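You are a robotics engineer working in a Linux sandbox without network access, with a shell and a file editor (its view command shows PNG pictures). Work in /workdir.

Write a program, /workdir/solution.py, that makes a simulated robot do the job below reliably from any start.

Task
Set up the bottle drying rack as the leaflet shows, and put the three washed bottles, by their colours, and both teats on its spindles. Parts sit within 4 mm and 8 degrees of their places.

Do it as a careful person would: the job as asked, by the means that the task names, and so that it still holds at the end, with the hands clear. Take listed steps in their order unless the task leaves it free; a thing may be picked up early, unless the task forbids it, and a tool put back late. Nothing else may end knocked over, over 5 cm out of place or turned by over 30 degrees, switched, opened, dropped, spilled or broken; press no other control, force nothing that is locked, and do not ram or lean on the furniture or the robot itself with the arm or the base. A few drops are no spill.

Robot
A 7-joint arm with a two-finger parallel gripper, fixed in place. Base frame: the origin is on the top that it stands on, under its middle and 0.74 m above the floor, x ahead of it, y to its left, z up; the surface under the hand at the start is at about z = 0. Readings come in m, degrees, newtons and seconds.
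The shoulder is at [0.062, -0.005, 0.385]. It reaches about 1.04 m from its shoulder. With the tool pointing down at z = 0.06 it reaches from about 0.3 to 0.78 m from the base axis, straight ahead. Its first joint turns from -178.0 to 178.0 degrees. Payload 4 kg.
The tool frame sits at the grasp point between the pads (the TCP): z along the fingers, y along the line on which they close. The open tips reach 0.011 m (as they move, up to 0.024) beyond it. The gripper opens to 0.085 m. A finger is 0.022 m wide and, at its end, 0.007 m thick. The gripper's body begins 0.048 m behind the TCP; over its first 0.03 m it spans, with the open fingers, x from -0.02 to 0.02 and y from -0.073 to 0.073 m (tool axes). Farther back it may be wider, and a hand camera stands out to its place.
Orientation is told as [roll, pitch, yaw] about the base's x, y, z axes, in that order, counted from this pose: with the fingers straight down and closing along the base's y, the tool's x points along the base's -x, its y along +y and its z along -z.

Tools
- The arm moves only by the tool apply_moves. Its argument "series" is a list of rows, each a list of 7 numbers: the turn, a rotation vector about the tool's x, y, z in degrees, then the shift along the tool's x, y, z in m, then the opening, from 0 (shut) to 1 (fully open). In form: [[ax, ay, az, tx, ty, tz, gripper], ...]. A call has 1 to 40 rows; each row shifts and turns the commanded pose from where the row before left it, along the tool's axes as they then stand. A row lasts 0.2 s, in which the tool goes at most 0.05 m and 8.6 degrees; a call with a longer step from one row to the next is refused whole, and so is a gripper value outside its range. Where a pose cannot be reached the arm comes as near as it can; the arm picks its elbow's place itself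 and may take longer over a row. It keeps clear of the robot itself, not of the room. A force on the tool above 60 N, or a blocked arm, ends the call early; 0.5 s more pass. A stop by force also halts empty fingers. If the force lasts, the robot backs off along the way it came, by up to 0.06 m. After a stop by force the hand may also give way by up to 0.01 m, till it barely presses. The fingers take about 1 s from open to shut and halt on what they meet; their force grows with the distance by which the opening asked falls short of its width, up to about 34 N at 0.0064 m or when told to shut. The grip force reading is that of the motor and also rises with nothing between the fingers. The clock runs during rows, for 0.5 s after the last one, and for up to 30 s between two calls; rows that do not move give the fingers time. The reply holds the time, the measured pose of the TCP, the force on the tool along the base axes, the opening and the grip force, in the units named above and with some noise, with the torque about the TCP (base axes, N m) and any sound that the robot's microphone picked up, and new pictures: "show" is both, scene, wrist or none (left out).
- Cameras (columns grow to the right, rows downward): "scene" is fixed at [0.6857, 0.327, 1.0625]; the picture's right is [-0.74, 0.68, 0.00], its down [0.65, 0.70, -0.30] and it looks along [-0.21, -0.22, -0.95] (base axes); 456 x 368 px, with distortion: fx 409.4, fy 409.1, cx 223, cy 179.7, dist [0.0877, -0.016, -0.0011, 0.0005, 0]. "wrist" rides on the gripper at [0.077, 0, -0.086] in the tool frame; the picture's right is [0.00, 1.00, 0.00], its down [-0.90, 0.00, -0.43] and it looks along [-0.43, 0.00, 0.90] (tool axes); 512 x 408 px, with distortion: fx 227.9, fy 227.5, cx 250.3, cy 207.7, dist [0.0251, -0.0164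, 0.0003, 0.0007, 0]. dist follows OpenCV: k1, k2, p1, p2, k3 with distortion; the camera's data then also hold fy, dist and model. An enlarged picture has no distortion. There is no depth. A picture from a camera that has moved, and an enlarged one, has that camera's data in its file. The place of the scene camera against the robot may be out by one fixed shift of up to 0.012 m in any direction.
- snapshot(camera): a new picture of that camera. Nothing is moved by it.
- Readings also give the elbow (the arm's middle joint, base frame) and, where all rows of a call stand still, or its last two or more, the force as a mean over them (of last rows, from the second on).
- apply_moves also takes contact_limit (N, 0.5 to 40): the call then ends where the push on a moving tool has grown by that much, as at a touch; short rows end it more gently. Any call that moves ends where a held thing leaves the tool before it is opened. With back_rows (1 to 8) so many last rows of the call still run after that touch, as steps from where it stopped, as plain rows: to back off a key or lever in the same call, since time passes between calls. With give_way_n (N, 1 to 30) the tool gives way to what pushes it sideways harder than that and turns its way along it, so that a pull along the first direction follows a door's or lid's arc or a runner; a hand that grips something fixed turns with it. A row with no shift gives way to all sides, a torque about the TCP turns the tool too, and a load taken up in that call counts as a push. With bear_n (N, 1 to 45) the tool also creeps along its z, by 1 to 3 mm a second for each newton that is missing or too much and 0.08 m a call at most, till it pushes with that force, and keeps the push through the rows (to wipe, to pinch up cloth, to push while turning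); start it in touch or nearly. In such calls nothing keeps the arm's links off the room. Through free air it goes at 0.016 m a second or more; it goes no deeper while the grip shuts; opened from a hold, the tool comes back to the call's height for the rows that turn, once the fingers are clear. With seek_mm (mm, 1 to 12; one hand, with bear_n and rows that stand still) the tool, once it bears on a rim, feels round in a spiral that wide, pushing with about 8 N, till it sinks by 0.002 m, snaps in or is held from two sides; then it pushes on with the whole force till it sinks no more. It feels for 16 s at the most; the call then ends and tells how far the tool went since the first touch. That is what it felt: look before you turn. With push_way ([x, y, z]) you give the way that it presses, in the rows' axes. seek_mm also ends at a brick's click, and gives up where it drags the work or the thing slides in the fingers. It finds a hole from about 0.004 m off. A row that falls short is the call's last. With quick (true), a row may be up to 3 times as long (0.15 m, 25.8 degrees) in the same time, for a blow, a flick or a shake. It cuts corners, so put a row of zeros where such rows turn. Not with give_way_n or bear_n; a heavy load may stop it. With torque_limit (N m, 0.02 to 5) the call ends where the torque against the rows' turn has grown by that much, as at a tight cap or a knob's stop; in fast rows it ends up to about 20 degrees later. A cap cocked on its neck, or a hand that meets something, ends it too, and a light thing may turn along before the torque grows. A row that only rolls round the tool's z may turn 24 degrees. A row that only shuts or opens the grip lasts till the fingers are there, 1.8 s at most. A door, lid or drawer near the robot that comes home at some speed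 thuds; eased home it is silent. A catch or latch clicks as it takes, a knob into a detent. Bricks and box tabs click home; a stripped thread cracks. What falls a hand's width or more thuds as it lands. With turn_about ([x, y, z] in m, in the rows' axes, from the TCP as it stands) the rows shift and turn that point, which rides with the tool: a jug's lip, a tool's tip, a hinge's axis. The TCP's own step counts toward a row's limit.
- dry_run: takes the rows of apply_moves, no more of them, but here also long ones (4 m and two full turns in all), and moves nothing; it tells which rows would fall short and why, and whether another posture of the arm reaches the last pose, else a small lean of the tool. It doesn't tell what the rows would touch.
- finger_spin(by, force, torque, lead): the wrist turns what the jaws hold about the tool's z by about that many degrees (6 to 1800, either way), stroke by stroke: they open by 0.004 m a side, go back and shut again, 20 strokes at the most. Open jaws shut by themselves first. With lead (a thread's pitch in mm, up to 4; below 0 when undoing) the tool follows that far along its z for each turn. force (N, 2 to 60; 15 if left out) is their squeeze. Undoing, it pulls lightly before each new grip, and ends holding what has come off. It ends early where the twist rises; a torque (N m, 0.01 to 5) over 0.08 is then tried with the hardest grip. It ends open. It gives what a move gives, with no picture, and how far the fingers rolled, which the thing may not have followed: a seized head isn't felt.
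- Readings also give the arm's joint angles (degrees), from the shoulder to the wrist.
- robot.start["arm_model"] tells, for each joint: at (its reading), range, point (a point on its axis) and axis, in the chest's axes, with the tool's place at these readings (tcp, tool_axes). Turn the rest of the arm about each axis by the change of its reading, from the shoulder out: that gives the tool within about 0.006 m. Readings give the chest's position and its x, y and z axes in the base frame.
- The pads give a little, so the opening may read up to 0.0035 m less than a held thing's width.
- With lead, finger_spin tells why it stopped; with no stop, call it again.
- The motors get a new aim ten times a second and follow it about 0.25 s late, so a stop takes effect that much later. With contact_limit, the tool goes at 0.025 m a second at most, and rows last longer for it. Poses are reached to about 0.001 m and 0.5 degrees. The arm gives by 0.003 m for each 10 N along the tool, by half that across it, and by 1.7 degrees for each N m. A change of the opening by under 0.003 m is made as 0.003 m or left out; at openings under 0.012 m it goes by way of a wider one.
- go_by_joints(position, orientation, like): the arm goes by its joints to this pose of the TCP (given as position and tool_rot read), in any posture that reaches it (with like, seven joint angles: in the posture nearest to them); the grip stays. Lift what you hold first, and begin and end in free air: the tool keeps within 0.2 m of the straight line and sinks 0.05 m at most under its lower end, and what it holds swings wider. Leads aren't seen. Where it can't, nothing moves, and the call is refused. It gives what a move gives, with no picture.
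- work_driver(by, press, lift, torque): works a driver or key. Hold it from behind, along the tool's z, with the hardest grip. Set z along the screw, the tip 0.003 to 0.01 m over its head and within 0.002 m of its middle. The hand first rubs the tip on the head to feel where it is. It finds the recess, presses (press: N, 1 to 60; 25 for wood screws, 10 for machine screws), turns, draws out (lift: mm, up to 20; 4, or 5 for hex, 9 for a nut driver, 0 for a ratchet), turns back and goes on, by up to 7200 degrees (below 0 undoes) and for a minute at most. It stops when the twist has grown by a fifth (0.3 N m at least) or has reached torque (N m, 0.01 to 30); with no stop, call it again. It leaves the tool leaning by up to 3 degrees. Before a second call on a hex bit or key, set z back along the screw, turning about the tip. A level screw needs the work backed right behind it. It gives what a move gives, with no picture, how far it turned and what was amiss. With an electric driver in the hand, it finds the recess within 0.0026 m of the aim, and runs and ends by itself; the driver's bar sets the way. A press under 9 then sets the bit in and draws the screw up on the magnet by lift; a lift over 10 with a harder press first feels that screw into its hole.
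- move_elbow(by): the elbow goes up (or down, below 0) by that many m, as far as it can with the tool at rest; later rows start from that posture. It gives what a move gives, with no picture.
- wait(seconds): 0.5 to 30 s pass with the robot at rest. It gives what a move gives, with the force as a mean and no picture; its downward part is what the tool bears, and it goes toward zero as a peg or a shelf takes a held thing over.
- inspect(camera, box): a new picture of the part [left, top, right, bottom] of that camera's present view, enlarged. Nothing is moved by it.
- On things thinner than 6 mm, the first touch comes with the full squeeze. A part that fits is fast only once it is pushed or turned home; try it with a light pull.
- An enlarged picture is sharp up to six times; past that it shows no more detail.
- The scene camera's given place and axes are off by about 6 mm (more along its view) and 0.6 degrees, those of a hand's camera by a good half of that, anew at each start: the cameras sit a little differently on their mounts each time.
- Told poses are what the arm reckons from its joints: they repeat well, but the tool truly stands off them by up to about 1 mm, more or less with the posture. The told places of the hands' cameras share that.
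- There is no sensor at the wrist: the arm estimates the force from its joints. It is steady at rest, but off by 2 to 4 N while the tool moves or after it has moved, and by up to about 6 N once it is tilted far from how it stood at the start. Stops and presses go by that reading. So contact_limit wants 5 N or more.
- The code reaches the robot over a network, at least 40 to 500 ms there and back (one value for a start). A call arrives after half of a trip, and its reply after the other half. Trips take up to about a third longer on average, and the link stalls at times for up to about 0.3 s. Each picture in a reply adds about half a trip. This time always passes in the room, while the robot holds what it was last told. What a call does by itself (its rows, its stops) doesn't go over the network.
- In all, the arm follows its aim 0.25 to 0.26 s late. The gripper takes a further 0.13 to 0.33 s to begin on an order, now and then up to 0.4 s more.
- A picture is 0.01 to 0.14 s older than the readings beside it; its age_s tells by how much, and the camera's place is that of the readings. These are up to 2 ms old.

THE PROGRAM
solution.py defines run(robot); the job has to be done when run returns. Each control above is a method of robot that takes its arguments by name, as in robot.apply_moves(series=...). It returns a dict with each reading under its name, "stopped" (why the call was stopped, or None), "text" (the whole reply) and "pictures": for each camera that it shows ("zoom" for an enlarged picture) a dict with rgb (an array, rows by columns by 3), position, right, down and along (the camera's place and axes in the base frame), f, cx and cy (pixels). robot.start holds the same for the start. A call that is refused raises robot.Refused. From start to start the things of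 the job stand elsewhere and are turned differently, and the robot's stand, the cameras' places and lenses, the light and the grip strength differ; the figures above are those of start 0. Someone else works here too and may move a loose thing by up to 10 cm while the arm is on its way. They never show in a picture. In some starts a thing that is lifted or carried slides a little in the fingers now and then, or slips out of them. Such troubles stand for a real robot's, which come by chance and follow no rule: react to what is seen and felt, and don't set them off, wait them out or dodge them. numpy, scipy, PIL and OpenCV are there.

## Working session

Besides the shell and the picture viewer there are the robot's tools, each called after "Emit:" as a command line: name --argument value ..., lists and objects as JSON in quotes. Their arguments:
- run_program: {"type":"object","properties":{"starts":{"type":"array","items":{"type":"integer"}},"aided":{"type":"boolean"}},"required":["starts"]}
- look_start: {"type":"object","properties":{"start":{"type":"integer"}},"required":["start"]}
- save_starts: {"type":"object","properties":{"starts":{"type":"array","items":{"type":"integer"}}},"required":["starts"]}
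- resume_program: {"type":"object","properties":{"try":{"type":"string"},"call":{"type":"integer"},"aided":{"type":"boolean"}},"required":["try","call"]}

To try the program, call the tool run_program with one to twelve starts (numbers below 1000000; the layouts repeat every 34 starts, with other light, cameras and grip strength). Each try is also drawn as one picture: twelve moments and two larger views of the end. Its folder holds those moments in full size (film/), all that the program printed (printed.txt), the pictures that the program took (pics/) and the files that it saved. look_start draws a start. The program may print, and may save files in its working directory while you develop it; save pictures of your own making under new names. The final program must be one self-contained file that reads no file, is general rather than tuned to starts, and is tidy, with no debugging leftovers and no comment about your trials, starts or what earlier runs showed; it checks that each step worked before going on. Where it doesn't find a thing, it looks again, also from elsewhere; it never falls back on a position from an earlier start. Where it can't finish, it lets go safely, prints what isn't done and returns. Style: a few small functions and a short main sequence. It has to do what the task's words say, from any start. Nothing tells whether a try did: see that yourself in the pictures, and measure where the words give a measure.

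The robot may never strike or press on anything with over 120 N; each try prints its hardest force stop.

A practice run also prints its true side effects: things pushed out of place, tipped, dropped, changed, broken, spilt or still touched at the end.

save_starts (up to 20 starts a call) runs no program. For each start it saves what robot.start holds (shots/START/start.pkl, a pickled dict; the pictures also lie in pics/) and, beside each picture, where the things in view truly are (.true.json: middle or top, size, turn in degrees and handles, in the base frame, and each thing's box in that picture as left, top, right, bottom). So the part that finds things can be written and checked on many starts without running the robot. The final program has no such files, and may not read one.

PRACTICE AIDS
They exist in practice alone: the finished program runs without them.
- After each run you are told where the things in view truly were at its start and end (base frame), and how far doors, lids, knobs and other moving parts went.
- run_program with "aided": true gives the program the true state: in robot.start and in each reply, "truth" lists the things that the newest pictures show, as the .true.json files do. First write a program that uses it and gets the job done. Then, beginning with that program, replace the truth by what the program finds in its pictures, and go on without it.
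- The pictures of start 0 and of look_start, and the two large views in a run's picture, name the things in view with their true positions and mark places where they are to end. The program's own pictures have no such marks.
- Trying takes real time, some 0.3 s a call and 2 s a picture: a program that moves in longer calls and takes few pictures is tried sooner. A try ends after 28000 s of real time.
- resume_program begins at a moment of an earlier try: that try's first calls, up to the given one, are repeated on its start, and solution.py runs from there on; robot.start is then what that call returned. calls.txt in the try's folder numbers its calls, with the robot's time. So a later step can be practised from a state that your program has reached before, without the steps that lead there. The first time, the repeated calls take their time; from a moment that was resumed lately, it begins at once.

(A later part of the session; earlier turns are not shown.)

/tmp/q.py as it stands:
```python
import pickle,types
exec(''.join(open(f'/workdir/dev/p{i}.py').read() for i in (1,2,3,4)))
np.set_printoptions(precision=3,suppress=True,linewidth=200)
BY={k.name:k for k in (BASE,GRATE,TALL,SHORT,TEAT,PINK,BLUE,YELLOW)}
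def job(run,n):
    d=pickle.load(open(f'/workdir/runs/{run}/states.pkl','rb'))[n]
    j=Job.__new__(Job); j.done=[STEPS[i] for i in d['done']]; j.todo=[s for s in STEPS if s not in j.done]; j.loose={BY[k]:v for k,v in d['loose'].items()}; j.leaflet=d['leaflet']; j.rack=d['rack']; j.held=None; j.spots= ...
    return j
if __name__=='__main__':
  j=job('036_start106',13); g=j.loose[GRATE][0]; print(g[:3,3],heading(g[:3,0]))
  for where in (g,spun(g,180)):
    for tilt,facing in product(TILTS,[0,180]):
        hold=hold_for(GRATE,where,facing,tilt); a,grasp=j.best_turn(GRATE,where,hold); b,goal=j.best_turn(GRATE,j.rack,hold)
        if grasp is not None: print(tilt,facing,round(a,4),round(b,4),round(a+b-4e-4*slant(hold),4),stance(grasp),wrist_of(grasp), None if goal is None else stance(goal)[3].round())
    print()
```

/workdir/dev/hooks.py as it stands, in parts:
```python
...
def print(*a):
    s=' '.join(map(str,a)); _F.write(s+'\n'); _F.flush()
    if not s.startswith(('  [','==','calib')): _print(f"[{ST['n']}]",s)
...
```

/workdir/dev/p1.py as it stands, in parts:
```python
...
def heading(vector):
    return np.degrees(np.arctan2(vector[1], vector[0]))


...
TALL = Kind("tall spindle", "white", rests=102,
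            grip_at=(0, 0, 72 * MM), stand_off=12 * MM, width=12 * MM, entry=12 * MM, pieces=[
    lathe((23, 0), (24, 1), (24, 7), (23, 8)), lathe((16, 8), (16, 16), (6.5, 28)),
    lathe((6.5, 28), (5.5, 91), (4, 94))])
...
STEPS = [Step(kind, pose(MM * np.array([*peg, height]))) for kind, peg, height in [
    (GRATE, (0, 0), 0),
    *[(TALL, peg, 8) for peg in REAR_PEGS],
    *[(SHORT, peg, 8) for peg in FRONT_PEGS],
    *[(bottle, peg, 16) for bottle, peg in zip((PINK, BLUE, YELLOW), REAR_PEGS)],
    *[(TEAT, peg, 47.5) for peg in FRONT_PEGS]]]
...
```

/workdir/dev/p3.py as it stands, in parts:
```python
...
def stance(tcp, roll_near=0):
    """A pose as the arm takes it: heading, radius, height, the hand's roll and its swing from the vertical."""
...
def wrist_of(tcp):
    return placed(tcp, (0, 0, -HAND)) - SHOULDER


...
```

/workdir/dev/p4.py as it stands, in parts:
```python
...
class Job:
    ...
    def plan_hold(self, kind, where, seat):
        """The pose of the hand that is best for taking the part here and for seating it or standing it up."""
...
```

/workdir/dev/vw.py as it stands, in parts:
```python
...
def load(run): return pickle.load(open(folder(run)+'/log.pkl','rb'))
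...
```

```bash
cd /workdir && python3 - <<'E'
import numpy as np
np.set_printoptions(precision=0,suppress=True,linewidth=200)
E=np.load('/workdir/runs/039_start132/elb.npy'); print(E[(E[:,0]>33)&(E[:,0]<60)])
E
sed -n '/== tall/,$p' runs/039_start132/dev.txt | head -12 | cut -c1-170; sed -n '36,52p' runs/039_start132/calls.txt | tr '\n' ';'; echo; for s in 106 127 128 131 132 112; do echo $s $(sed -n '/== teat/,$p' runs/039_start$s/dev.txt | grep -o "grip [0-9]\{1,2\}\.[0-9] [0-9.]*\|STOP\|slide teat.*tilt [0-9]*" | awk '$1!="grip" || $2<13' | tr '\n' ';'); done; python3 - <<'E'
import sys; sys.path.insert(0,'/tmp')
from q import *
j=job('039_start132',37); print([w[:3,3] for w in j.loose[TALL]], j.leaflet[:3,3],heading(j.leaflet[:3,0]))
g=j.plan_hold(TALL,j.loose[TALL][0],STEPS[1].seat); print(stance(g),wrist_of(g))
E
```

```text
[[  34.  372.   65.  660.   67.  435.   -3.   -6.   13.   49.   20.  110.  -34.   27. -103.]
 [  35.  384.   62.  646.   63.  436.   -2.  -26.   12.   51.   18.  109.  -36.   25. -102.]
 [  36.  385.   61.  645.   62.  436.   -2.  -27.   12.   52.   18.  109.  -36.   24. -102.]
 [  37.  348.   70.  684.   71.  435.   -1.   31.   15.   44.   22.  109.  -31.   32. -107.]
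 [  40.   51. -304.  676. -274.  213. -110.  180.   86.  -47.   76.  136.   18.   55.   73.]
 [  41.  180. -353.  580. -282.  256. -104.   61.  107.  -63.  100.  139.   41.   51.   80.]
 [  42.  236. -114.  750.  -39.  256. -104.   61.  142.  -30.  166.  138.  -19.   42.  161.]
 [  46.  111.  -50.  800.  -27.  255. -104.  182.  121.  -10.  144.  130.  -16.   70.  151.]
 [  47.  274.  -91.  736.  -78.  521.  -32.  312.  153.  -34.  141.   70.  -11.   95.  111.]
 [  49.  418.   36.  603.   -6.  634.   74.  364.    7.   59.    4.    4.   -4.  118.   -5.]
 [  50.  418.   36.  604.   -6.  634.   74.  364.    7.   59.    4.    4.   -4.  118.   -5.]
 [  51.  418.   36.  604.   -6.  634.   74.  364.    7.   59.    4.    4.   -4.  118.   -5.]
 [  52.  418.   36.  604.   -6.  634.   74.  364.    7.   59.    4.    4.   -4.  118.   -5.]
 [  53.  285.   -7.  740.  -19.  415.   22.  107.   -0.   32.   -5.  110.    4.   38.   42.]
 [  57.  417.   50.  602.   14.  654.   67.  115.    9.   59.    8.   50.   -8.   71.   -2.]]
== tall spindle t=70.2 call 39
  [44] measure_loose tall spindle  sup 0.24 moved [-3.3 -0.3 -0.2] err [-360.6 -124.1   -2.2] lean 0.0/0
  [44] note_fallen   tall spindle  sup 0.41 moved [ 2.8 -4.3  0.4] err [-353.8 -139.2  -34.2] lean 102.8/0
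untwist from (152.8, -34.1, 140.7, 70.4, -10.9, 94.7, 110.9)
Setback: the arm fell short
  [50] grip 28.3 0.1
  [51] grip 42.4 0.0
  [52] grip 84.8 0.1
  [54] measure_rack  drip base     sup 1.00 moved [-0.1 -0.   0. ] err [-1.  -0.6 -0.5] lean 0.0/0 yaw 0.2
  [55] measure_rack  drip base     sup 1.00 moved [ 0.1 -0.   0. ] err [-0.9 -0.7 -0.4] lean 0.0/0 yaw 0.2
  [56] measure_seated grate         sup 0.91 moved [-0.8  0.8 -0.4] err [-0.8 -0.8 -0.4] lean 0.0/0 yaw 0.3
== tall spindle t=110.0 call 56
36 68.8 s apply_moves;37 70.2 s apply_moves;38 70.2 s inspect;39 70.4 s inspect;40 79.6 s apply_moves;41 81.9 s apply_moves;42 85.7 s move_elbow;43 85.8 s snapshot;44 86.0 s inspect;45 87.7 s snapshot;46 90.3 s apply_moves;47 92.8 s apply_moves;48 99.8 s go_by_joints;49 102.1 s apply_moves;50 102.9 s apply_moves;51 104.2 s apply_moves;52 105.8 s apply_moves;
106 grip 9.3 13.3;grip 9.0 15.0;grip 9.0 14.1;grip 9.6 9.5;
127 grip 9.2 14.6;grip 9.5 11.0;STOP;grip 9.2 12.8;grip 8.8 13.9;grip 9.2 21.6;grip 10.1 9.5;
128 grip 9.6 11.2;grip 9.6 11.1;
131 grip 8.7 32.6;grip 9.6 14.6;grip 9.9 9.5;grip 9.9 10.3;
132 grip 10.1 8.9;grip 9.7 8.6;
112 grip 9.9 11.9;grip 9.5 11.5;Traceback (most recent call last):
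  File "<stdin>", line 3, in <module>
  File "/tmp/q.py", line 6, in job
    d=pickle.load(open(f'/workdir/runs/{run}/states.pkl','rb'))[n]
      ~~~~~~~~~~~~~~~~~~~~~~~~~~~~~~~~~~~~~~~~~~~~~~~~~~~~~~~~~^^^
KeyError: 37
```

```bash
cd /workdir; wc -l dev/p*.py dev/hooks.py; cat dev/p1.py
```

```text
  223 dev/p1.py
  239 dev/p2.py
  238 dev/p3.py
  466 dev/p4.py
   37 dev/plan.py
  104 dev/hooks.py
 1307 total
"""Set up the bottle drying rack as its leaflet shows.

Every part has a small model made of convex pieces. The outline of a model is matched to the
pictures to find a loose part, to see how it lies in the fingers and to check how it sits.
Poses are 4 x 4 matrices in the robot's base frame; lengths are in m and angles in degrees.
"""
from dataclasses import dataclass
from itertools import product

import cv2
import numpy as np
from numpy.linalg import inv, norm
from scipy.optimize import least_squares
from scipy.spatial import ConvexHull
from scipy.spatial.transform import Rotation

MM = 0.001
UP, UPRIGHT = np.array([0.0, 0.0, 1.0]), np.eye(4)
FLOOR = 2 * MM    # midway between the table and a tray's floor


class Setback(Exception):
    """Something went amiss that calls for another look and another attempt."""


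# ---------------------------------------------------------------- geometry

def pose(place=(0, 0, 0), turn=(0, 0, 0)):
    """The pose with this place and this rotation vector."""
    matrix = np.eye(4)
    matrix[:3, :3] = Rotation.from_rotvec(turn, degrees=True).as_matrix()
    matrix[:3, 3] = place
    return matrix


def raised(matrix, height):
    return pose(height * UP) @ matrix


def at_height(matrix, height):
    return raised(matrix, height - matrix[2, 3])


def spun(matrix, angle, about=(0, 0, 0)):
    """The pose turned about the vertical through one of its points."""
    pivot = placed(matrix, about)
    return pose(pivot, angle * UP) @ pose(-pivot) @ matrix


def apart(first, second):
    return norm(first[:3, 3] - second[:3, 3])


def turn_of(matrix):
    return Rotation.from_matrix(matrix[:3, :3]).as_rotvec(degrees=True)


def placed(matrix, points):
    return np.asarray(points) @ matrix[:3, :3].T + matrix[:3, 3]


def unit(vectors):
    return vectors / np.maximum(norm(vectors, axis=-1, keepdims=True), 1e-12)


def wrap(angle):
    return (angle + 180) % 360 - 180


def heading(vector):
    return np.degrees(np.arctan2(vector[1], vector[0]))


def lean(matrix):
    """The angle between a part's axis and the vertical."""
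    return np.degrees(np.arccos(np.clip(matrix[2, 2], -1, 1)))


def ramp(value, zero, one):
    return np.clip((value - zero) / (one - zero), 0, 1)


# ---------------------------------------------------------------- the parts (sizes in mm)

def lathe(*profile, at=(0, 0), flats=(0, 0)):
    """A round piece from (radius, height) pairs; flats stretch it into a rounded box."""
    angles = np.radians(np.arange(4.5, 360, 9))
    ring = np.c_[np.cos(angles), np.sin(angles)]
    return MM * np.vstack([np.c_[at + np.sign(ring) * flats + radius * ring, np.full(len(ring), height)]
                           for radius, height in profile])


def block(x, y, z):
    return MM * np.array(list(product(x, y, z)), float)


def skin(piece, spacing):
    """Points all over a convex piece, about this far apart, the outermost among them."""
    count = int(np.ptp(piece, axis=0).max() / spacing) + 2
    weights = np.array([(a, b, count - a - b) for a in range(count + 1) for b in range(count + 1 - a)]) / count
    points = (weights @ piece[ConvexHull(piece).simplices]).reshape(-1, 3)
    outward = abs((points - piece.min(0)) / np.ptp(piece, axis=0) - 0.5).sum(1)
    points = points[np.argsort(-outward)]
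    return points[np.unique(np.round(points / spacing), axis=0, return_index=True)[1]]


@dataclass(eq=False)
class Kind:
    name: str
    colour: str
    pieces: list
    grip_at: tuple = (0, 0, 0)    # the spot that the pads close on
    stand_off: float = 0          # how far behind that spot the TCP stays
    width: float = 0              # between the fingers there
    spare: float = 14 * MM        # by how much the fingers open wider to take it
    soft: bool = False            # whether the grip squashes it
    swing: float = 0.3            # how far it may swing between the pads
    side_view: float = 0          # how far from the vertical one has to look to see whether it leans
    rests: float = 0              # the lean at which it lies when it has fallen over
    entry: float = 0              # how far the part goes down over or into its seat
    dim_below: float = -1         # edges under this height lie in shadow
    plain: float = 0.36           # the contrast along its outline from which it counts as seen
    sure: float = 0.5             # the share of its outline that a close view has to show
    round: bool = True
    marks: tuple = None           # a second colour that tells front from back: (colour, points)

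    def __post_init__(self):
        self.points = np.vstack(self.pieces)
        self.middle = (self.points.min(0) + self.points.max(0)) / 2
        self.half = np.ptp(self.points, axis=0) / 2
        self.size = self.half[:2].mean()
        self.body = self.pieces if self.round else self.pieces[:1]
        self.cloud = np.vstack([skin(piece, 7 * MM + self.size / 15) for piece in self.pieces])


def box_of(kind):
    return block(*np.c_[kind.middle - kind.half, kind.middle + kind.half] / MM)


def top_of(kind, where):
    return placed(where, kind.points)[:, 2].max()


def bottom_of(kind, where):
    return placed(where, kind.points)[:, 2].min()


def fallen(kind):
    """The part's pose when it has fallen over, with its middle above the origin."""
    where = pose(turn=(0, kind.rests, 0)) @ pose(-kind.middle)
    return raised(where, -bottom_of(kind, where))


def astray(where):
    """Whether a loose part does not simply stand on the table or a tray."""
    return lean(where) > 8 or where[2, 3] > 12 * MM


def spins_freely(kind, where):
    """Whether the part looks the same from all sides, being round and upright."""
    return kind.round and lean(where) < 8


REAR_PEGS = [(-74, 27), (0, 27), (74, 27)]
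FRONT_PEGS = [(-62, -33), (62, -33)]

TAB = block((-12, 0, 12), (-80, -76), [10])
DRAWINGS = MM * np.array([(x, 0.53 * z - 96, z) for x, z in (
    (-57, 180), (49, 160), (143, 163), (-160, 38), (-58, 42), (44, 51), (152, 51))])

BASE = Kind("drip base", "rack", round=False, plain=0.25, sure=0.77, marks=("tab", TAB), pieces=[
    lathe((4, 0), (7, 1), (8, 4), (8, 23.5), (7.5, 24.6), (6.5, 25), flats=(102, 57))])
GRATE = Kind("grate", "green", round=False, plain=0.17, dim_below=7 * MM,
             grip_at=(0, -33 * MM, 24 * MM), stand_off=12 * MM, width=14 * MM, entry=12 * MM, swing=1, pieces=[
    *[block((-105, 105), y, (0, 8)) for y in ((-60, -52), (-41, -25), (19, 35), (52, 60))],
    *[block((x - 2, x + 2), (-60, 60), (0, 8)) for x in np.linspace(-103, 103, 17)],
    *[lathe((5, 8), (5, 19), (4, 20), at=peg) for peg in REAR_PEGS + FRONT_PEGS],
    lathe((2, 8), (2, 34), (0.5, 36), at=(0, -33), flats=(14, 5))])
GRATE.body = [block((-105, 105), (-60, 60), (0, 8))]
TALL = Kind("tall spindle", "white", rests=102,
            grip_at=(0, 0, 72 * MM), stand_off=12 * MM, width=12 * MM, entry=12 * MM, pieces=[
    lathe((23, 0), (24, 1), (24, 7), (23, 8)), lathe((16, 8), (16, 16), (6.5, 28)),
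    lathe((6.5, 28), (5.5, 91), (4, 94))])
SHORT = Kind("short spindle", "purple", rests=87,
             grip_at=(0, 0, 37 * MM), stand_off=6 * MM, width=38 * MM, entry=12 * MM, swing=8, pieces=[
    lathe((16, 0), (17, 1), (17, 8), (9, 12)), lathe((9, 12), (7.9, 32)),
    lathe((7.9, 32), (19, 35), (19, 39)), lathe((11.5, 39), (11.5, 46), (9.6, 48))])
TEAT = Kind("teat", "cream", rests=116, soft=True, side_view=30,
            grip_at=(0, 0, 35 * MM), stand_off=18 * MM, width=12 * MM, entry=8 * MM, pieces=[
    lathe((23.1, 0), (23.1, 3)), lathe((18.7, 3), (18.6, 13), (16.7, 18), (11.5, 23), (6, 28)),
    lathe((6, 28), (6.2, 37), (4, 41))])
PINK, BLUE, YELLOW = (
    Kind(f"{colour} bottle", colour, grip_at=(0, 0, 90 * MM), width=52 * MM, entry=86 * MM,
         rests=90, swing=1, sure=0.33, pieces=[
        lathe((20, 0), (20, 16)), lathe((20, 16), (26, 30), (26, 106), (24, 108))])
    for colour in ("pink", "blue", "yellow"))
LEAFLET = Kind("leaflet", "paper", round=False, plain=0.1, marks=("print", DRAWINGS), pieces=[
    MM * np.array([(x, y, z) for x in (-210, 210) for y, z in ((-96, 0), (44, 265), (96, 0))])])

LOOKALIKE = {TALL: TEAT, TEAT: TALL}
GRATE_IN_BASE = pose((0, 0, 13 * MM))


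@dataclass(eq=False)
class Step:
    kind: Kind
    seat: np.ndarray    # in the axes of the seated grate, whose handle and the base's tab are toward -y

    def __iter__(self):
        return iter((self.kind, self.seat))


STEPS = [Step(kind, pose(MM * np.array([*peg, height]))) for kind, peg, height in [
    (GRATE, (0, 0), 0),
    *[(TALL, peg, 8) for peg in REAR_PEGS],
    *[(SHORT, peg, 8) for peg in FRONT_PEGS],
    *[(bottle, peg, 16) for bottle, peg in zip((PINK, BLUE, YELLOW), REAR_PEGS)],
    *[(TEAT, peg, 47.5) for peg in FRONT_PEGS]]]


def covers(upper, lower):
    """Whether a part in the first pose sits over one in the second."""
    return norm((upper - lower)[:2, 3]) < 0.02 and upper[2, 3] > lower[2, 3] + MM
```

```bash
cd /workdir; cat dev/p2.py
```

```text
# ---------------------------------------------------------------- seeing

# A tint is the pair log(R/G), log(B/G). A pale colour has a tint. The others have a hue in that plane,
# the strengths at which they begin and at which they are plain, and the brightness under which they fade.
HUES = {"green": (-127, 0.05, 0.5, 1), "yellow": (-80, 0.12, 0.5, 0.25), "orange": (-50, 0.15, 0.5, 0.25),
        "pink": (22, 0.05, 0.25, 0.25), "purple": (60, 0.1, 0.45, 0.25), "blue": (132, 0.17, 0.36, 0.2)}
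PALE = {"white": (0, 0), "cream": (0.03, -0.065)}
TABLE_TINT, GREENISH = np.array([-0.105, 0.085]), np.array([-0.65, -0.76])


def tint_of(rgb):
    logs = np.log(cv2.GaussianBlur(rgb, (0, 0), 0.7) + 6)
    return logs[..., [0, 2]] - logs[..., 1:2]


def colour_cast(picture):
    """The tint that white things have in this camera: it pairs with that of the pale blue table."""
    tint = tint_of(cv2.blur(picture["rgb"].astype("f4"), (3, 3)))[picture["rgb"].min(2) > 60]
    step, span = 0.005, 0.4
    counts = np.histogram2d(*tint.T, bins=round(2 * span / step), range=[(-span, span)] * 2)[0]
    counts = cv2.GaussianBlur(counts, (0, 0), 2.5)
    pairs = counts * np.roll(counts, -np.round(TABLE_TINT / step).astype(int), (0, 1))
    return (np.array(np.unravel_index(pairs.argmax(), pairs.shape)) + 0.5) * step - span


def camera_pose(picture):
    matrix = pose(picture["position"])
    matrix[:3, :3] = Rotation.from_matrix(np.c_[picture["right"], picture["down"], picture["along"]]).as_matrix()
    return matrix


class View:
    """A picture without distortion, its camera's pose, and the pieces known to block the sight."""

    def __init__(self, picture, camera, cast, blockers=()):
        self.camera, self.eye, self.f = camera, camera[:3, 3], picture["f"]
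        self.blocked = [rim_of(piece, self.eye) for piece in blockers]
        self.lens = np.array([[self.f, 0, picture["cx"]], [0, picture.get("fy", self.f), picture["cy"]], [0, 0, 1]])
        self.rgb = picture["rgb"].astype("f4")
        if "dist" in picture:
            self.rgb = cv2.undistort(self.rgb, self.lens, np.array(picture["dist"], float))
        self.tint = tint_of(self.rgb) - np.float32(cast)
        self.bright = cv2.GaussianBlur(self.rgb.max(2), (0, 0), 0.6)
        self.bright /= max(np.percentile(self.bright, 98), 1)
        self.maps = {}

    def likeness(self, colour):
        """How much each pixel looks like this colour, from 0 to 1."""
        if colour not in self.maps:
            if colour == "print":    # green drawings on white paper
                green, white = (cv2.GaussianBlur(self.likeness(name), (0, 0), 8) for name in ("green", "white"))
                like = ramp(green, 0.002, 0.02) * ramp(white, 0.1, 0.25)
            elif colour == "tab":    # orange, widened for a rough match
                like = ramp(cv2.GaussianBlur(self.likeness("orange"), (0, 0), 6), 0, 0.2)
            elif colour == "rack":    # the white base, with or without the grate
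                like = np.maximum(self.likeness("white"), self.likeness("green"))
            elif colour == "paper":    # white, with its print filled in
                like = cv2.morphologyEx(self.likeness("white"), cv2.MORPH_CLOSE, np.ones((17, 17)))
            elif colour in PALE:
                off = self.tint - PALE[colour]
                if colour == "white":    # it takes on some of the grate's green
                    off -= np.clip(off @ GREENISH, 0, 0.07)[..., None] * GREENISH
                like = ramp(norm(off, axis=2), 0.085, 0.035) * ramp(self.bright, 0.25, 0.5)
            else:
                hue, begins, plain, dim = HUES[colour]
                like = ramp(abs(wrap(heading(self.tint.T).T - hue)), 28, 16)
                like *= ramp(norm(self.tint, axis=2) * ramp(self.bright, 0, dim), begins, plain)
            self.maps[colour] = like.astype("f4")
        return self.maps[colour]

    def pixels(self, points):
        rays = (points - self.eye) @ (self.lens @ self.camera[:3, :3].T).T
        return rays[..., :2] / np.maximum(rays[..., 2:], 1e-3)

    def holds(self, points):
        pixels = self.pixels(points)
        return ((pixels > 3) & (pixels < np.array(self.rgb.shape[1::-1]) - 4)).all(-1)

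    def sample(self, image, points):
        """The image's values at a two-dimensional array of points."""
        return cv2.remap(image, self.pixels(points).astype("f4"), None, cv2.INTER_LINEAR)


def rim_of(piece, eye):
    """The edges that bound a convex piece as seen from the eye, with their outward normals."""
    rays = unit(piece - eye)
    ahead = unit(rays.mean(0))
    side = unit(np.cross(ahead, (0.6, 0.8, 0.1)))
    flat = np.c_[rays @ side, rays @ np.cross(ahead, side)] / np.maximum(rays @ ahead, 0.02)[:, None]
    first = cv2.convexHull((1e3 * flat).astype("f4"), returnPoints=False).ravel()
    second = np.roll(first, -1)
    normals = np.cross(rays[second], rays[first])
    return piece[first], piece[second], unit(normals), norm(normals, axis=1)


def clear_of(rims, rays):
    """Which of the rays from the eye pass outside all these rims."""
    return np.all([np.ones(len(rays), bool)] + [(rays @ rim[2].T).max(1) > 0 for rim in rims], axis=0)


def outline(pieces, where, view, marks):
    """Up to so many points on the outline of these pieces, their outward normals, and which the view shows."""
    rims = [rim_of(placed(where, piece), view.eye) for piece in pieces]
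    starts, ends, normals, spans = (np.concatenate(column) for column in zip(*rims))
    ends_at = np.cumsum(spans)
    marks = np.linspace(0, ends_at[-1], marks, endpoint=False)
    edge = np.searchsorted(ends_at, marks, side="right")
    share = (ends_at[edge] - marks) / spans[edge]
    points, normals = ends[edge] + share[:, None] * (starts[edge] - ends[edge]), normals[edge]
    rays = points + 0.2 * MM * normals - view.eye
    outer = clear_of(rims, rays)
    shown = clear_of(view.blocked, rays) & view.holds(points)
    return points[outer], normals[outer], shown[outer]


def edge_offsets(view, colour, points, normals, reach):
    """How far along each normal the colour ends in the picture, and how clearly."""
    pixel = np.median(norm(points - view.eye, axis=1)) / view.f
    count = int(np.ceil(reach / pixel)) + 3
    steps = np.arange(-count, count + 1)
    lines = points[:, None] + pixel * steps[:, None] * normals[:, None]
    like, rgb = view.sample(view.likeness(colour), lines), view.sample(view.rgb, lines)
    fall = np.maximum(like[:, :-6] + like[:, 1:-5] - like[:, 5:-1] - like[:, 6:], 0) / 2
    slope = norm(rgb[:, 4:-2] - rgb[:, 2:-4], axis=2)
    best = (fall ** 2 * slope * (1 - 0.5 * (steps[3:-3] / count) ** 2)).argmax(1)
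    rows = np.arange(len(points))
    near = np.clip(best[:, None] + (-1, 0, 1), 0, slope.shape[1] - 1)
    weights = slope[rows[:, None], near] ** 2 + 1e-6
    return pixel * ((near * weights).sum(1) / weights.sum(1) + steps[3]), ramp(fall[rows, best], 0.08, 0.25)


def fit(kind, guess, view, slack, frame=None, reach=5 * MM):
    """Match the part's outline to the view; return its pose and the share of the outline that is there.

    slack: how far the guess may be off along and about the axes of frame (by default the base
    frame's axes at the part).
    """
    frame = pose(guess[:3, 3]) if frame is None else frame
    pixel = norm(placed(guess, kind.middle) - view.eye) / view.f
    prior = np.diag(1 / np.r_[slack[:3], np.radians(slack[3:])] ** 2)
    change, where = np.zeros(6), guess
    for attempt in range(9):
        width = max(reach * 0.65 ** attempt, 2.5 * pixel, 0.8 * MM)
        points, normals, shown = outline(kind.pieces, where, view, 100 * max(len(kind.pieces), 3))
        shown &= placed(inv(where), points)[:, 2] > kind.dim_below
        if shown.sum() < 25:
            return guess, 0.0
        points, normals = points[shown], normals[shown]
        offsets, clear = edge_offsets(view, kind.colour, points, normals, width)
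        along = normals @ frame[:3, :3]
        slopes = np.c_[along, np.cross(placed(inv(frame), points), along)]
        step = np.zeros(6)
        for scale in (1, 0.5, 0.25):
            weights = clear / (1 + ((offsets - slopes @ step) / (scale * width)) ** 2) ** 2
            weighted = slopes.T * weights * 25 / (len(points) * (0.2 * width) ** 2)
            step = np.linalg.solve(weighted @ slopes + prior, weighted @ offsets - prior @ change)
        change += step
        where = frame @ pose(change[:3], np.degrees(change[3:])) @ inv(frame) @ guess
    there = clear * (abs(offsets - slopes @ step) < max(1.2 * pixel, 0.7 * MM))
    return where, there.sum() / max(len(points), (0.4 if kind.round else 0.1) * len(shown))


def patches(kind, view, height):
    """The places at this height where the view shows a patch of the part's colour and size, best first."""
    span = np.arange(-1.1, 1.1, kind.size / 5)
    plane = np.dstack(np.meshgrid(span, span, height))
    like = view.sample(view.likeness(kind.marks[0] if kind.marks else kind.colour), plane)
    peaks = cv2.GaussianBlur(like, (0, 0), 2.5) - cv2.GaussianBlur(like, (0, 0), 5)
    tops = (peaks == cv2.dilate(peaks, np.ones((7, 7)))) & (peaks > 0.02)
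    return plane[tops][np.argsort(-peaks[tops])]


def best_shift(kind, guesses, view, step, count):
    """The guess, shifted by up to count steps, with the most colour inside its outline and the least outside."""
    shifts = step * np.array(list(product(range(-count, count + 1), range(-count, count + 1), [0])))[:, None]
    like, depth, results = view.likeness(kind.colour), max(step, 3 * MM), []
    for guess in guesses:
        points, normals, _ = outline(kind.body, guess, view, 100)
        inside, outside = points + shifts - depth * normals, points + shifts + depth * normals
        scores = np.mean((view.sample(like, inside) - view.sample(like, outside)) * view.holds(outside), axis=1)
        if kind.marks:
            scores *= view.sample(view.likeness(kind.marks[0]), placed(guess, kind.marks[1]) + shifts).mean(1)
        results.append((scores.max(), pose(shifts[scores.argmax(), 0]) @ guess))
    return max(results, key=lambda result: result[0])


def match(kind, guesses, view, slack, frame=None, favour=0.0):
    """The part's pose near one of the guesses, or None if the view does not show it there.

    favour: by how much more of the outline the other guesses have to beat the first.
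    """
    for step in (0, 3 * MM):
        starts = [best_shift(kind, [guess], view, step, 4)[1] for guess in guesses] if step else guesses
        poses, supports = zip(*(fit(kind, start, view, slack, frame) for start in starts))
        best = np.argmax([supports[0] + favour, *supports[1:]])
        where, support = fit(kind, poses[best], view, slack, frame, reach=2 * MM)
        if support > kind.sure:
            return where
    return None


def tint_over(kind, where, view):
    points = placed(where, kind.cloud)
    return np.median(view.sample(view.tint, points[None])[0], axis=0)


def rightly_pale(kind, where, view):
    """Whether a white or cream part can have this tint; daylight may bleach the cream."""
    creaminess = tint_over(kind, where, view) @ unit(np.array(PALE["cream"]))
    return {"white": creaminess < 0.026, "cream": creaminess > 0.014}.get(kind.colour, True)


def search(kind, view, floor=FLOOR, rest=UPRIGHT):
    """Rough poses of the parts of this kind that the view shows resting so on this floor, the plainest first."""
    found, step = [], kind.size / 5
    headings, turns = ([0], [0]) if spins_freely(kind, rest) else (range(0, 360, 12), range(-20, 21, 10))
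    for spot in patches(kind, view, floor + placed(rest, kind.points)[:, 2].mean())[:12]:
        guesses = [pose((*spot[:2], floor), angle * UP) @ rest for angle in headings]
        score, guess = best_shift(kind, guesses, view, step, 5)
        for finer in (2, 4, 8) if score > kind.plain / 3 else ():
            guesses = [spun(guess, angle / finer, kind.middle) for angle in turns]
            score, guess = best_shift(kind, guesses, view, step / finer, 2)
        if score > kind.plain and rightly_pale(kind, guess, view):
            found.append((score, guess))
    return distinct([guess for _, guess in sorted(found, key=lambda result: -result[0])], kind)


def overlap(kind, first, second):
    return norm(placed(first - second, kind.middle)[:2]) < 1.3 * kind.size


def distinct(poses, kind):
    """The poses without those that overlap an earlier one."""
    kept = []
    for where in poses:
        if not any(overlap(kind, where, other) for other in kept):
            kept.append(where)
    return kept
```

```bash
cd /workdir; cat dev/p3.py
```

```text
# ---------------------------------------------------------------- the arm

SHOULDER = np.array([0.06, 0.0, 0.385])
UPPER_ARM, FOREARM, HAND = 0.421, 0.314, 0.31
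FOLDED, STRETCHED = 0.255, 0.718    # the wrist's least and greatest distance from the shoulder
FULL_OPENING = 85 * MM
OVER_PARTS, OVER_LEAFLET, HIGHEST = 0.15, 0.31, 0.44    # heights that clear the parts, the leaflet, and all with a load
STAND = skin(block((-130, 125), (-155, 275), (0, 105)), 20 * MM)
FINGERS_DOWN = pose(turn=(180, 0, 0))


def hand_pose(place, facing, tilt=0):
    """Fingers down with the camera toward the heading facing; tilt swings the fingertips that way."""
    return pose(place, facing * UP) @ pose(turn=(0, -tilt, 0)) @ FINGERS_DOWN


def hand_blocks(opening):
    """The hand in the tool's axes: pads, finger links and palm, then wrist and camera."""
    half = min(opening / 2 / MM, 43)
    tip = 11 + 13 * np.sqrt(1 - (half / 43) ** 2)
    return [*[block((-11, 11), (side * half, side * (half + 12)), (tip - 38, tip)) for side in (-1, 1)],
            *[block((-19, 19), (side * half, side * (half + 30)), (-48, tip - 32)) for side in (-1, 1)],
            block((-20, 20), (-73, 73), (-78, -48)),
            block((-47, 47), (-50, 50), (-360, -70)), block((40, 100), (-45, 45), (-125, -70))]


def hold_for(kind, where, facing, tilt):
    """The part's pose in the tool's axes when the hand takes it so, with its fingertips above the ground."""
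    facing += heading(where[:3, 2] if kind.round else where[:3, 0])
    tcp = hand_pose(placed(where, kind.grip_at), facing, tilt) @ pose((0, 0, -kind.stand_off))
    tips = placed(tcp, hand_blocks(kind.width)[0])[:, 2].min()
    corner = 0.011 * abs(np.radians(tilt)) if lean(where) < 45 else 0
    return inv(raised(tcp, max(corner, bottom_of(kind, where) + 2 * MM - tips))) @ where


def slant(hold):
    """The angle between the fingers and the axis of the part that they hold."""
    return 180 - lean(hold)


def gap(blocks, where, cloud):
    """The least distance from these blocks, in this pose, to the cloud's points; at most 0.1."""
    lows, highs = np.min(blocks, axis=1)[:, None], np.max(blocks, axis=1)[:, None]
    points = placed(inv(where), cloud)
    points = points[((points > lows.min(0) - 0.1) & (points < highs.max(0) + 0.1)).all(1)]
    beyond = np.maximum(lows - points, points - highs)
    return np.min(norm(np.maximum(beyond, 0), axis=2) + np.minimum(beyond.max(2), 0), initial=0.1)


def stance(tcp, roll_near=0):
    """A pose as the arm takes it: heading, radius, height, the hand's roll and its swing from the vertical."""
    offset, attitude = tcp[:3, 3] - SHOULDER, tcp @ FINGERS_DOWN
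    *_, z, w = Rotation.from_matrix(attitude[:3, :3]).as_quat()
    facing = 2 * heading((w, z))
    roll = roll_near + wrap(facing - heading(offset) - roll_near)
    return np.array([heading(offset), norm(offset[:2]), tcp[2, 3], roll, *turn_of(spun(attitude, -facing))[:2]])


def pose_of(values):
    bearing, radius, height, roll, *swing = values
    return (pose(SHOULDER * (1, 1, 0), bearing * UP) @ pose((radius, 0, height), roll * UP)
            @ pose(turn=(*swing, 0)) @ FINGERS_DOWN)


def wrist_of(tcp):
    return placed(tcp, (0, 0, -HAND)) - SHOULDER


def reachable(tcp):
    wrist = wrist_of(tcp)
    span, outward = norm(wrist), unit(wrist * (1, 1, 0))
    if not FOLDED < span < STRETCHED or norm(wrist[:2]) < 0.15:
        return False
    dip = np.arccos((span ** 2 + FOREARM ** 2 - UPPER_ARM ** 2) / (2 * span * FOREARM)) - np.arcsin(wrist[2] / span)
    forearm = np.cos(dip) * outward - np.sin(dip) * UP
    return forearm @ tcp[:3, 2] > np.cos(np.radians(110))


def eased(between, stride=0.04):
    """Poses along the curve between(0..1), a row apart, with a gentle start and end."""
    probes = [between(share) for share in np.linspace(0, 1, 9)]
    rows = 8 * max(max(apart(a, b) / stride, norm(turn_of(inv(a) @ b)) / 7.5) for a, b in zip(probes, probes[1:]))
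    count = int(rows) + 3
    speeds = np.cumsum([min(row + 1, count - row, 3) for row in range(count)])
    return [between(share) for share in speeds / speeds[-1]]


class Arm:
    def __init__(self, robot):
        self.robot = robot
        self.read(robot.start)
        self.aim, self.opening = self.tcp, min(self.width, FULL_OPENING)

    def read(self, reply):
        attitude = Rotation.from_euler("xyz", reply["tool_rot"], degrees=True).as_rotvec(degrees=True)
        self.tcp = pose(reply["position"], attitude) @ pose(turn=(0, 180, 0))
        self.width, self.squeeze, self.joints = reply["grip_width"], reply["gripper_force"], reply["joint angles"]

    def follow(self, path, **options):
        """Go through these poses; return why the arm stopped early, or None."""
        for first in range(0, len(path), 40):
            goals = path[first:first + 40]
            steps = [inv(start) @ goal for start, goal in zip([self.aim, *goals], goals)]
            rows = [[*turn_of(step), *step[:3, 3], self.opening / FULL_OPENING] for step in steps]
            reply = self.robot.apply_moves(series=np.array(rows).tolist(), **options)
            self.read(reply)
            self.aim = goals[-1]
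            if reply["stopped"]:
                self.aim = self.tcp
                return reply["stopped"]
        miss, twist = apart(self.aim, self.tcp), norm(turn_of(inv(self.aim) @ self.tcp))
        if miss > 1.5 * MM or twist > 0.7:
            self.aim = self.tcp
        return "the arm fell short" if miss > 8 * MM or twist > 4 else None

    def line(self, goal, stride=0.04):
        start, turn = self.aim, turn_of(inv(self.aim) @ goal)
        return eased(lambda share: pose(share * (goal - start)[:3, 3]) @ start @ pose(turn=share * turn), stride)

    def move(self, path):
        if stopped := self.follow(path):
            raise Setback(stopped)

    def go(self, goal):
        self.move(self.line(goal))

    def settle(self, goal, point):
        """Go to the goal, and correct the aim till this point of the tool stands right over its place."""
        self.go(goal)
        for _ in range(3):
            miss = placed(goal - self.tcp, point) * (1, 1, 0)
            if norm(miss) < 0.5 * MM:
                break
            self.move([pose(miss / 2) @ self.aim])

    def rise_to(self, height):
        if height > self.aim[2, 3]:
            self.follow(self.line(at_height(self.aim, height)))

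    def lower_to(self, height):
        """Go slowly down till the TCP is at this height or something is touched."""
        stride = np.clip((self.aim[2, 3] - height) / 18, 1 * MM, 3.5 * MM)
        self.follow(self.line(at_height(self.aim, height), stride), contact_limit=9)

    def wriggle(self, point, twist):
        """Press a little deeper, lead this point of the tool round in a small spiral and twist to and fro about it."""
        pivot, pressed, rows = placed(self.aim, point), raised(self.aim, -3.5 * MM), np.arange(37)
        radii = MM * np.interp(rows, (0, 4, 30, 36), (0, 1, 3.2, 0))
        shifts = [radius * pose(turn=30 * row * UP)[:3, 0] for row, radius in zip(rows, radii)]
        angles = twist * np.sin(np.radians(40 * rows))
        self.follow([pose(pivot + shift, angle * UP) @ pose(-pivot) @ pressed for shift, angle in zip(shifts, angles)])

    def untwist(self):
        """If the arm has wound itself up, bring it back to its plain posture high over the table."""
        _, shoulder, upper_arm, _, forearm, wrist, _ = self.joints
        if shoulder < 0 or abs(upper_arm) > 90 or abs(forearm) > 150 or wrist < -25:
            bearing = float(np.clip(stance(self.aim)[0], -60, 60))
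            place = pose_of([bearing, 0.45, HIGHEST, 0, 0, 0])[:3, 3]
            self.rise_to(OVER_LEAFLET)
            self.follow(self.line(pose(place, turn_of(self.aim))))
            self.read(self.robot.go_by_joints(position=place.tolist(), orientation=[0, 0, wrap(bearing + 180)],
                                              like=[bearing, 20, 0, 80, 0, 80, 0]))
            self.aim = self.tcp

    def sweep(self, corners):
        """Go from stance to stance, and bring the elbow back up, which swings aside as the hand rolls."""
        legs = [(a, b) for a, b in zip(corners, corners[1:]) if norm(b - a) > 1e-6]
        self.move([step for a, b in legs for step in eased(lambda share: pose_of(a + share * (b - a)))])
        if abs(self.joints[2]) > 35:
            self.read(self.robot.move_elbow(by=0.3))

    def travel(self, goal, is_clear):
        """Go up, across at the lowest height that is clear, and down to the goal."""
        self.untwist()
        start, end = stance(self.aim, self.joints[6]), stance(goal, self.joints[6] / 10)
        for height in np.arange(max(start[2], end[2]), HIGHEST + 0.02, 0.01):
            corners = [start, np.r_[start[:2], height, start[3:]], np.r_[end[:2], height, end[3:]], end]
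            crossing = map(pose_of, np.linspace(corners[1], corners[2], 30))
            if all(norm(wrist_of(tcp)) > FOLDED and is_clear(tcp) for tcp in crossing):
                return self.sweep(corners)
        raise Setback("there is no clear way")

    def grip(self, opening):
        self.opening = float(np.clip(opening, 0, FULL_OPENING))
        self.follow([self.aim])

    def pinch(self, width):
        """Close on a soft thing of this width, firmly enough to carry it but without squashing it out of round."""
        opening = width - 5 * MM
        self.grip(opening)
        for _ in range(3):
            if not 6.5 < self.squeeze < 13.5:
                opening += np.sign(self.squeeze - 10) * 0.5 * MM
                self.grip(width + 4 * MM)
                self.grip(opening)

    def holds(self, width):
        """Whether the fingers are kept apart by a thing of about this width."""
        return self.width - self.opening > 0.3 * MM and abs(self.width - width) < 5 * MM


class Cameras:
    """The two cameras, with the correction of the wrist camera's place on the hand."""

    def __init__(self, robot, arm):
        self.robot, self.arm = robot, arm
        self.first = robot.start["pictures"]["wrist"]
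        self.mount, self.fix = inv(arm.tcp) @ camera_pose(self.first), np.eye(4)
        self.cast = None

    def scene(self):
        picture = self.robot.snapshot(camera="scene")["pictures"]["scene"]
        return View(picture, camera_pose(picture), colour_cast(picture))

    def wrist(self, around=None, blockers=()):
        """A view from the wrist, enlarged around these points if any are given; its tcp is the hand's pose."""
        if around is None:
            picture = self.robot.snapshot(camera="wrist")["pictures"]["wrist"]
        else:
            picture = self.robot.inspect(camera="wrist", box=self.box(around))["pictures"]["zoom"]
        if self.cast is None:
            self.cast = colour_cast(picture)
        tcp = camera_pose(picture) @ inv(self.mount)
        hand = [placed(tcp, piece) for piece in hand_blocks(self.arm.width)[:5] + hand_blocks(self.arm.width - 6 * MM)[:2]]
        view = View(picture, camera_pose(picture) @ self.fix, self.cast, [*hand, *blockers])
        view.tcp = tcp
        return view

    def box(self, points):
        rays = placed(inv(self.arm.tcp @ self.mount @ self.fix), points)
        pixels = self.first["f"] * rays[:, :2] / np.maximum(rays[:, 2:], 0.02) + (self.first["cx"], self.first["cy"])
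        size = np.array(self.first["rgb"].shape[1::-1])
        pixels = np.clip(pixels, 0, size)
        half = size / 2 * min(np.max((np.ptp(pixels, axis=0) + 45) / size), 1)
        middle = np.clip((pixels.min(0) + pixels.max(0)) / 2, half, size - half)
        return np.r_[middle - half, middle + half].round().astype(int).tolist()
```

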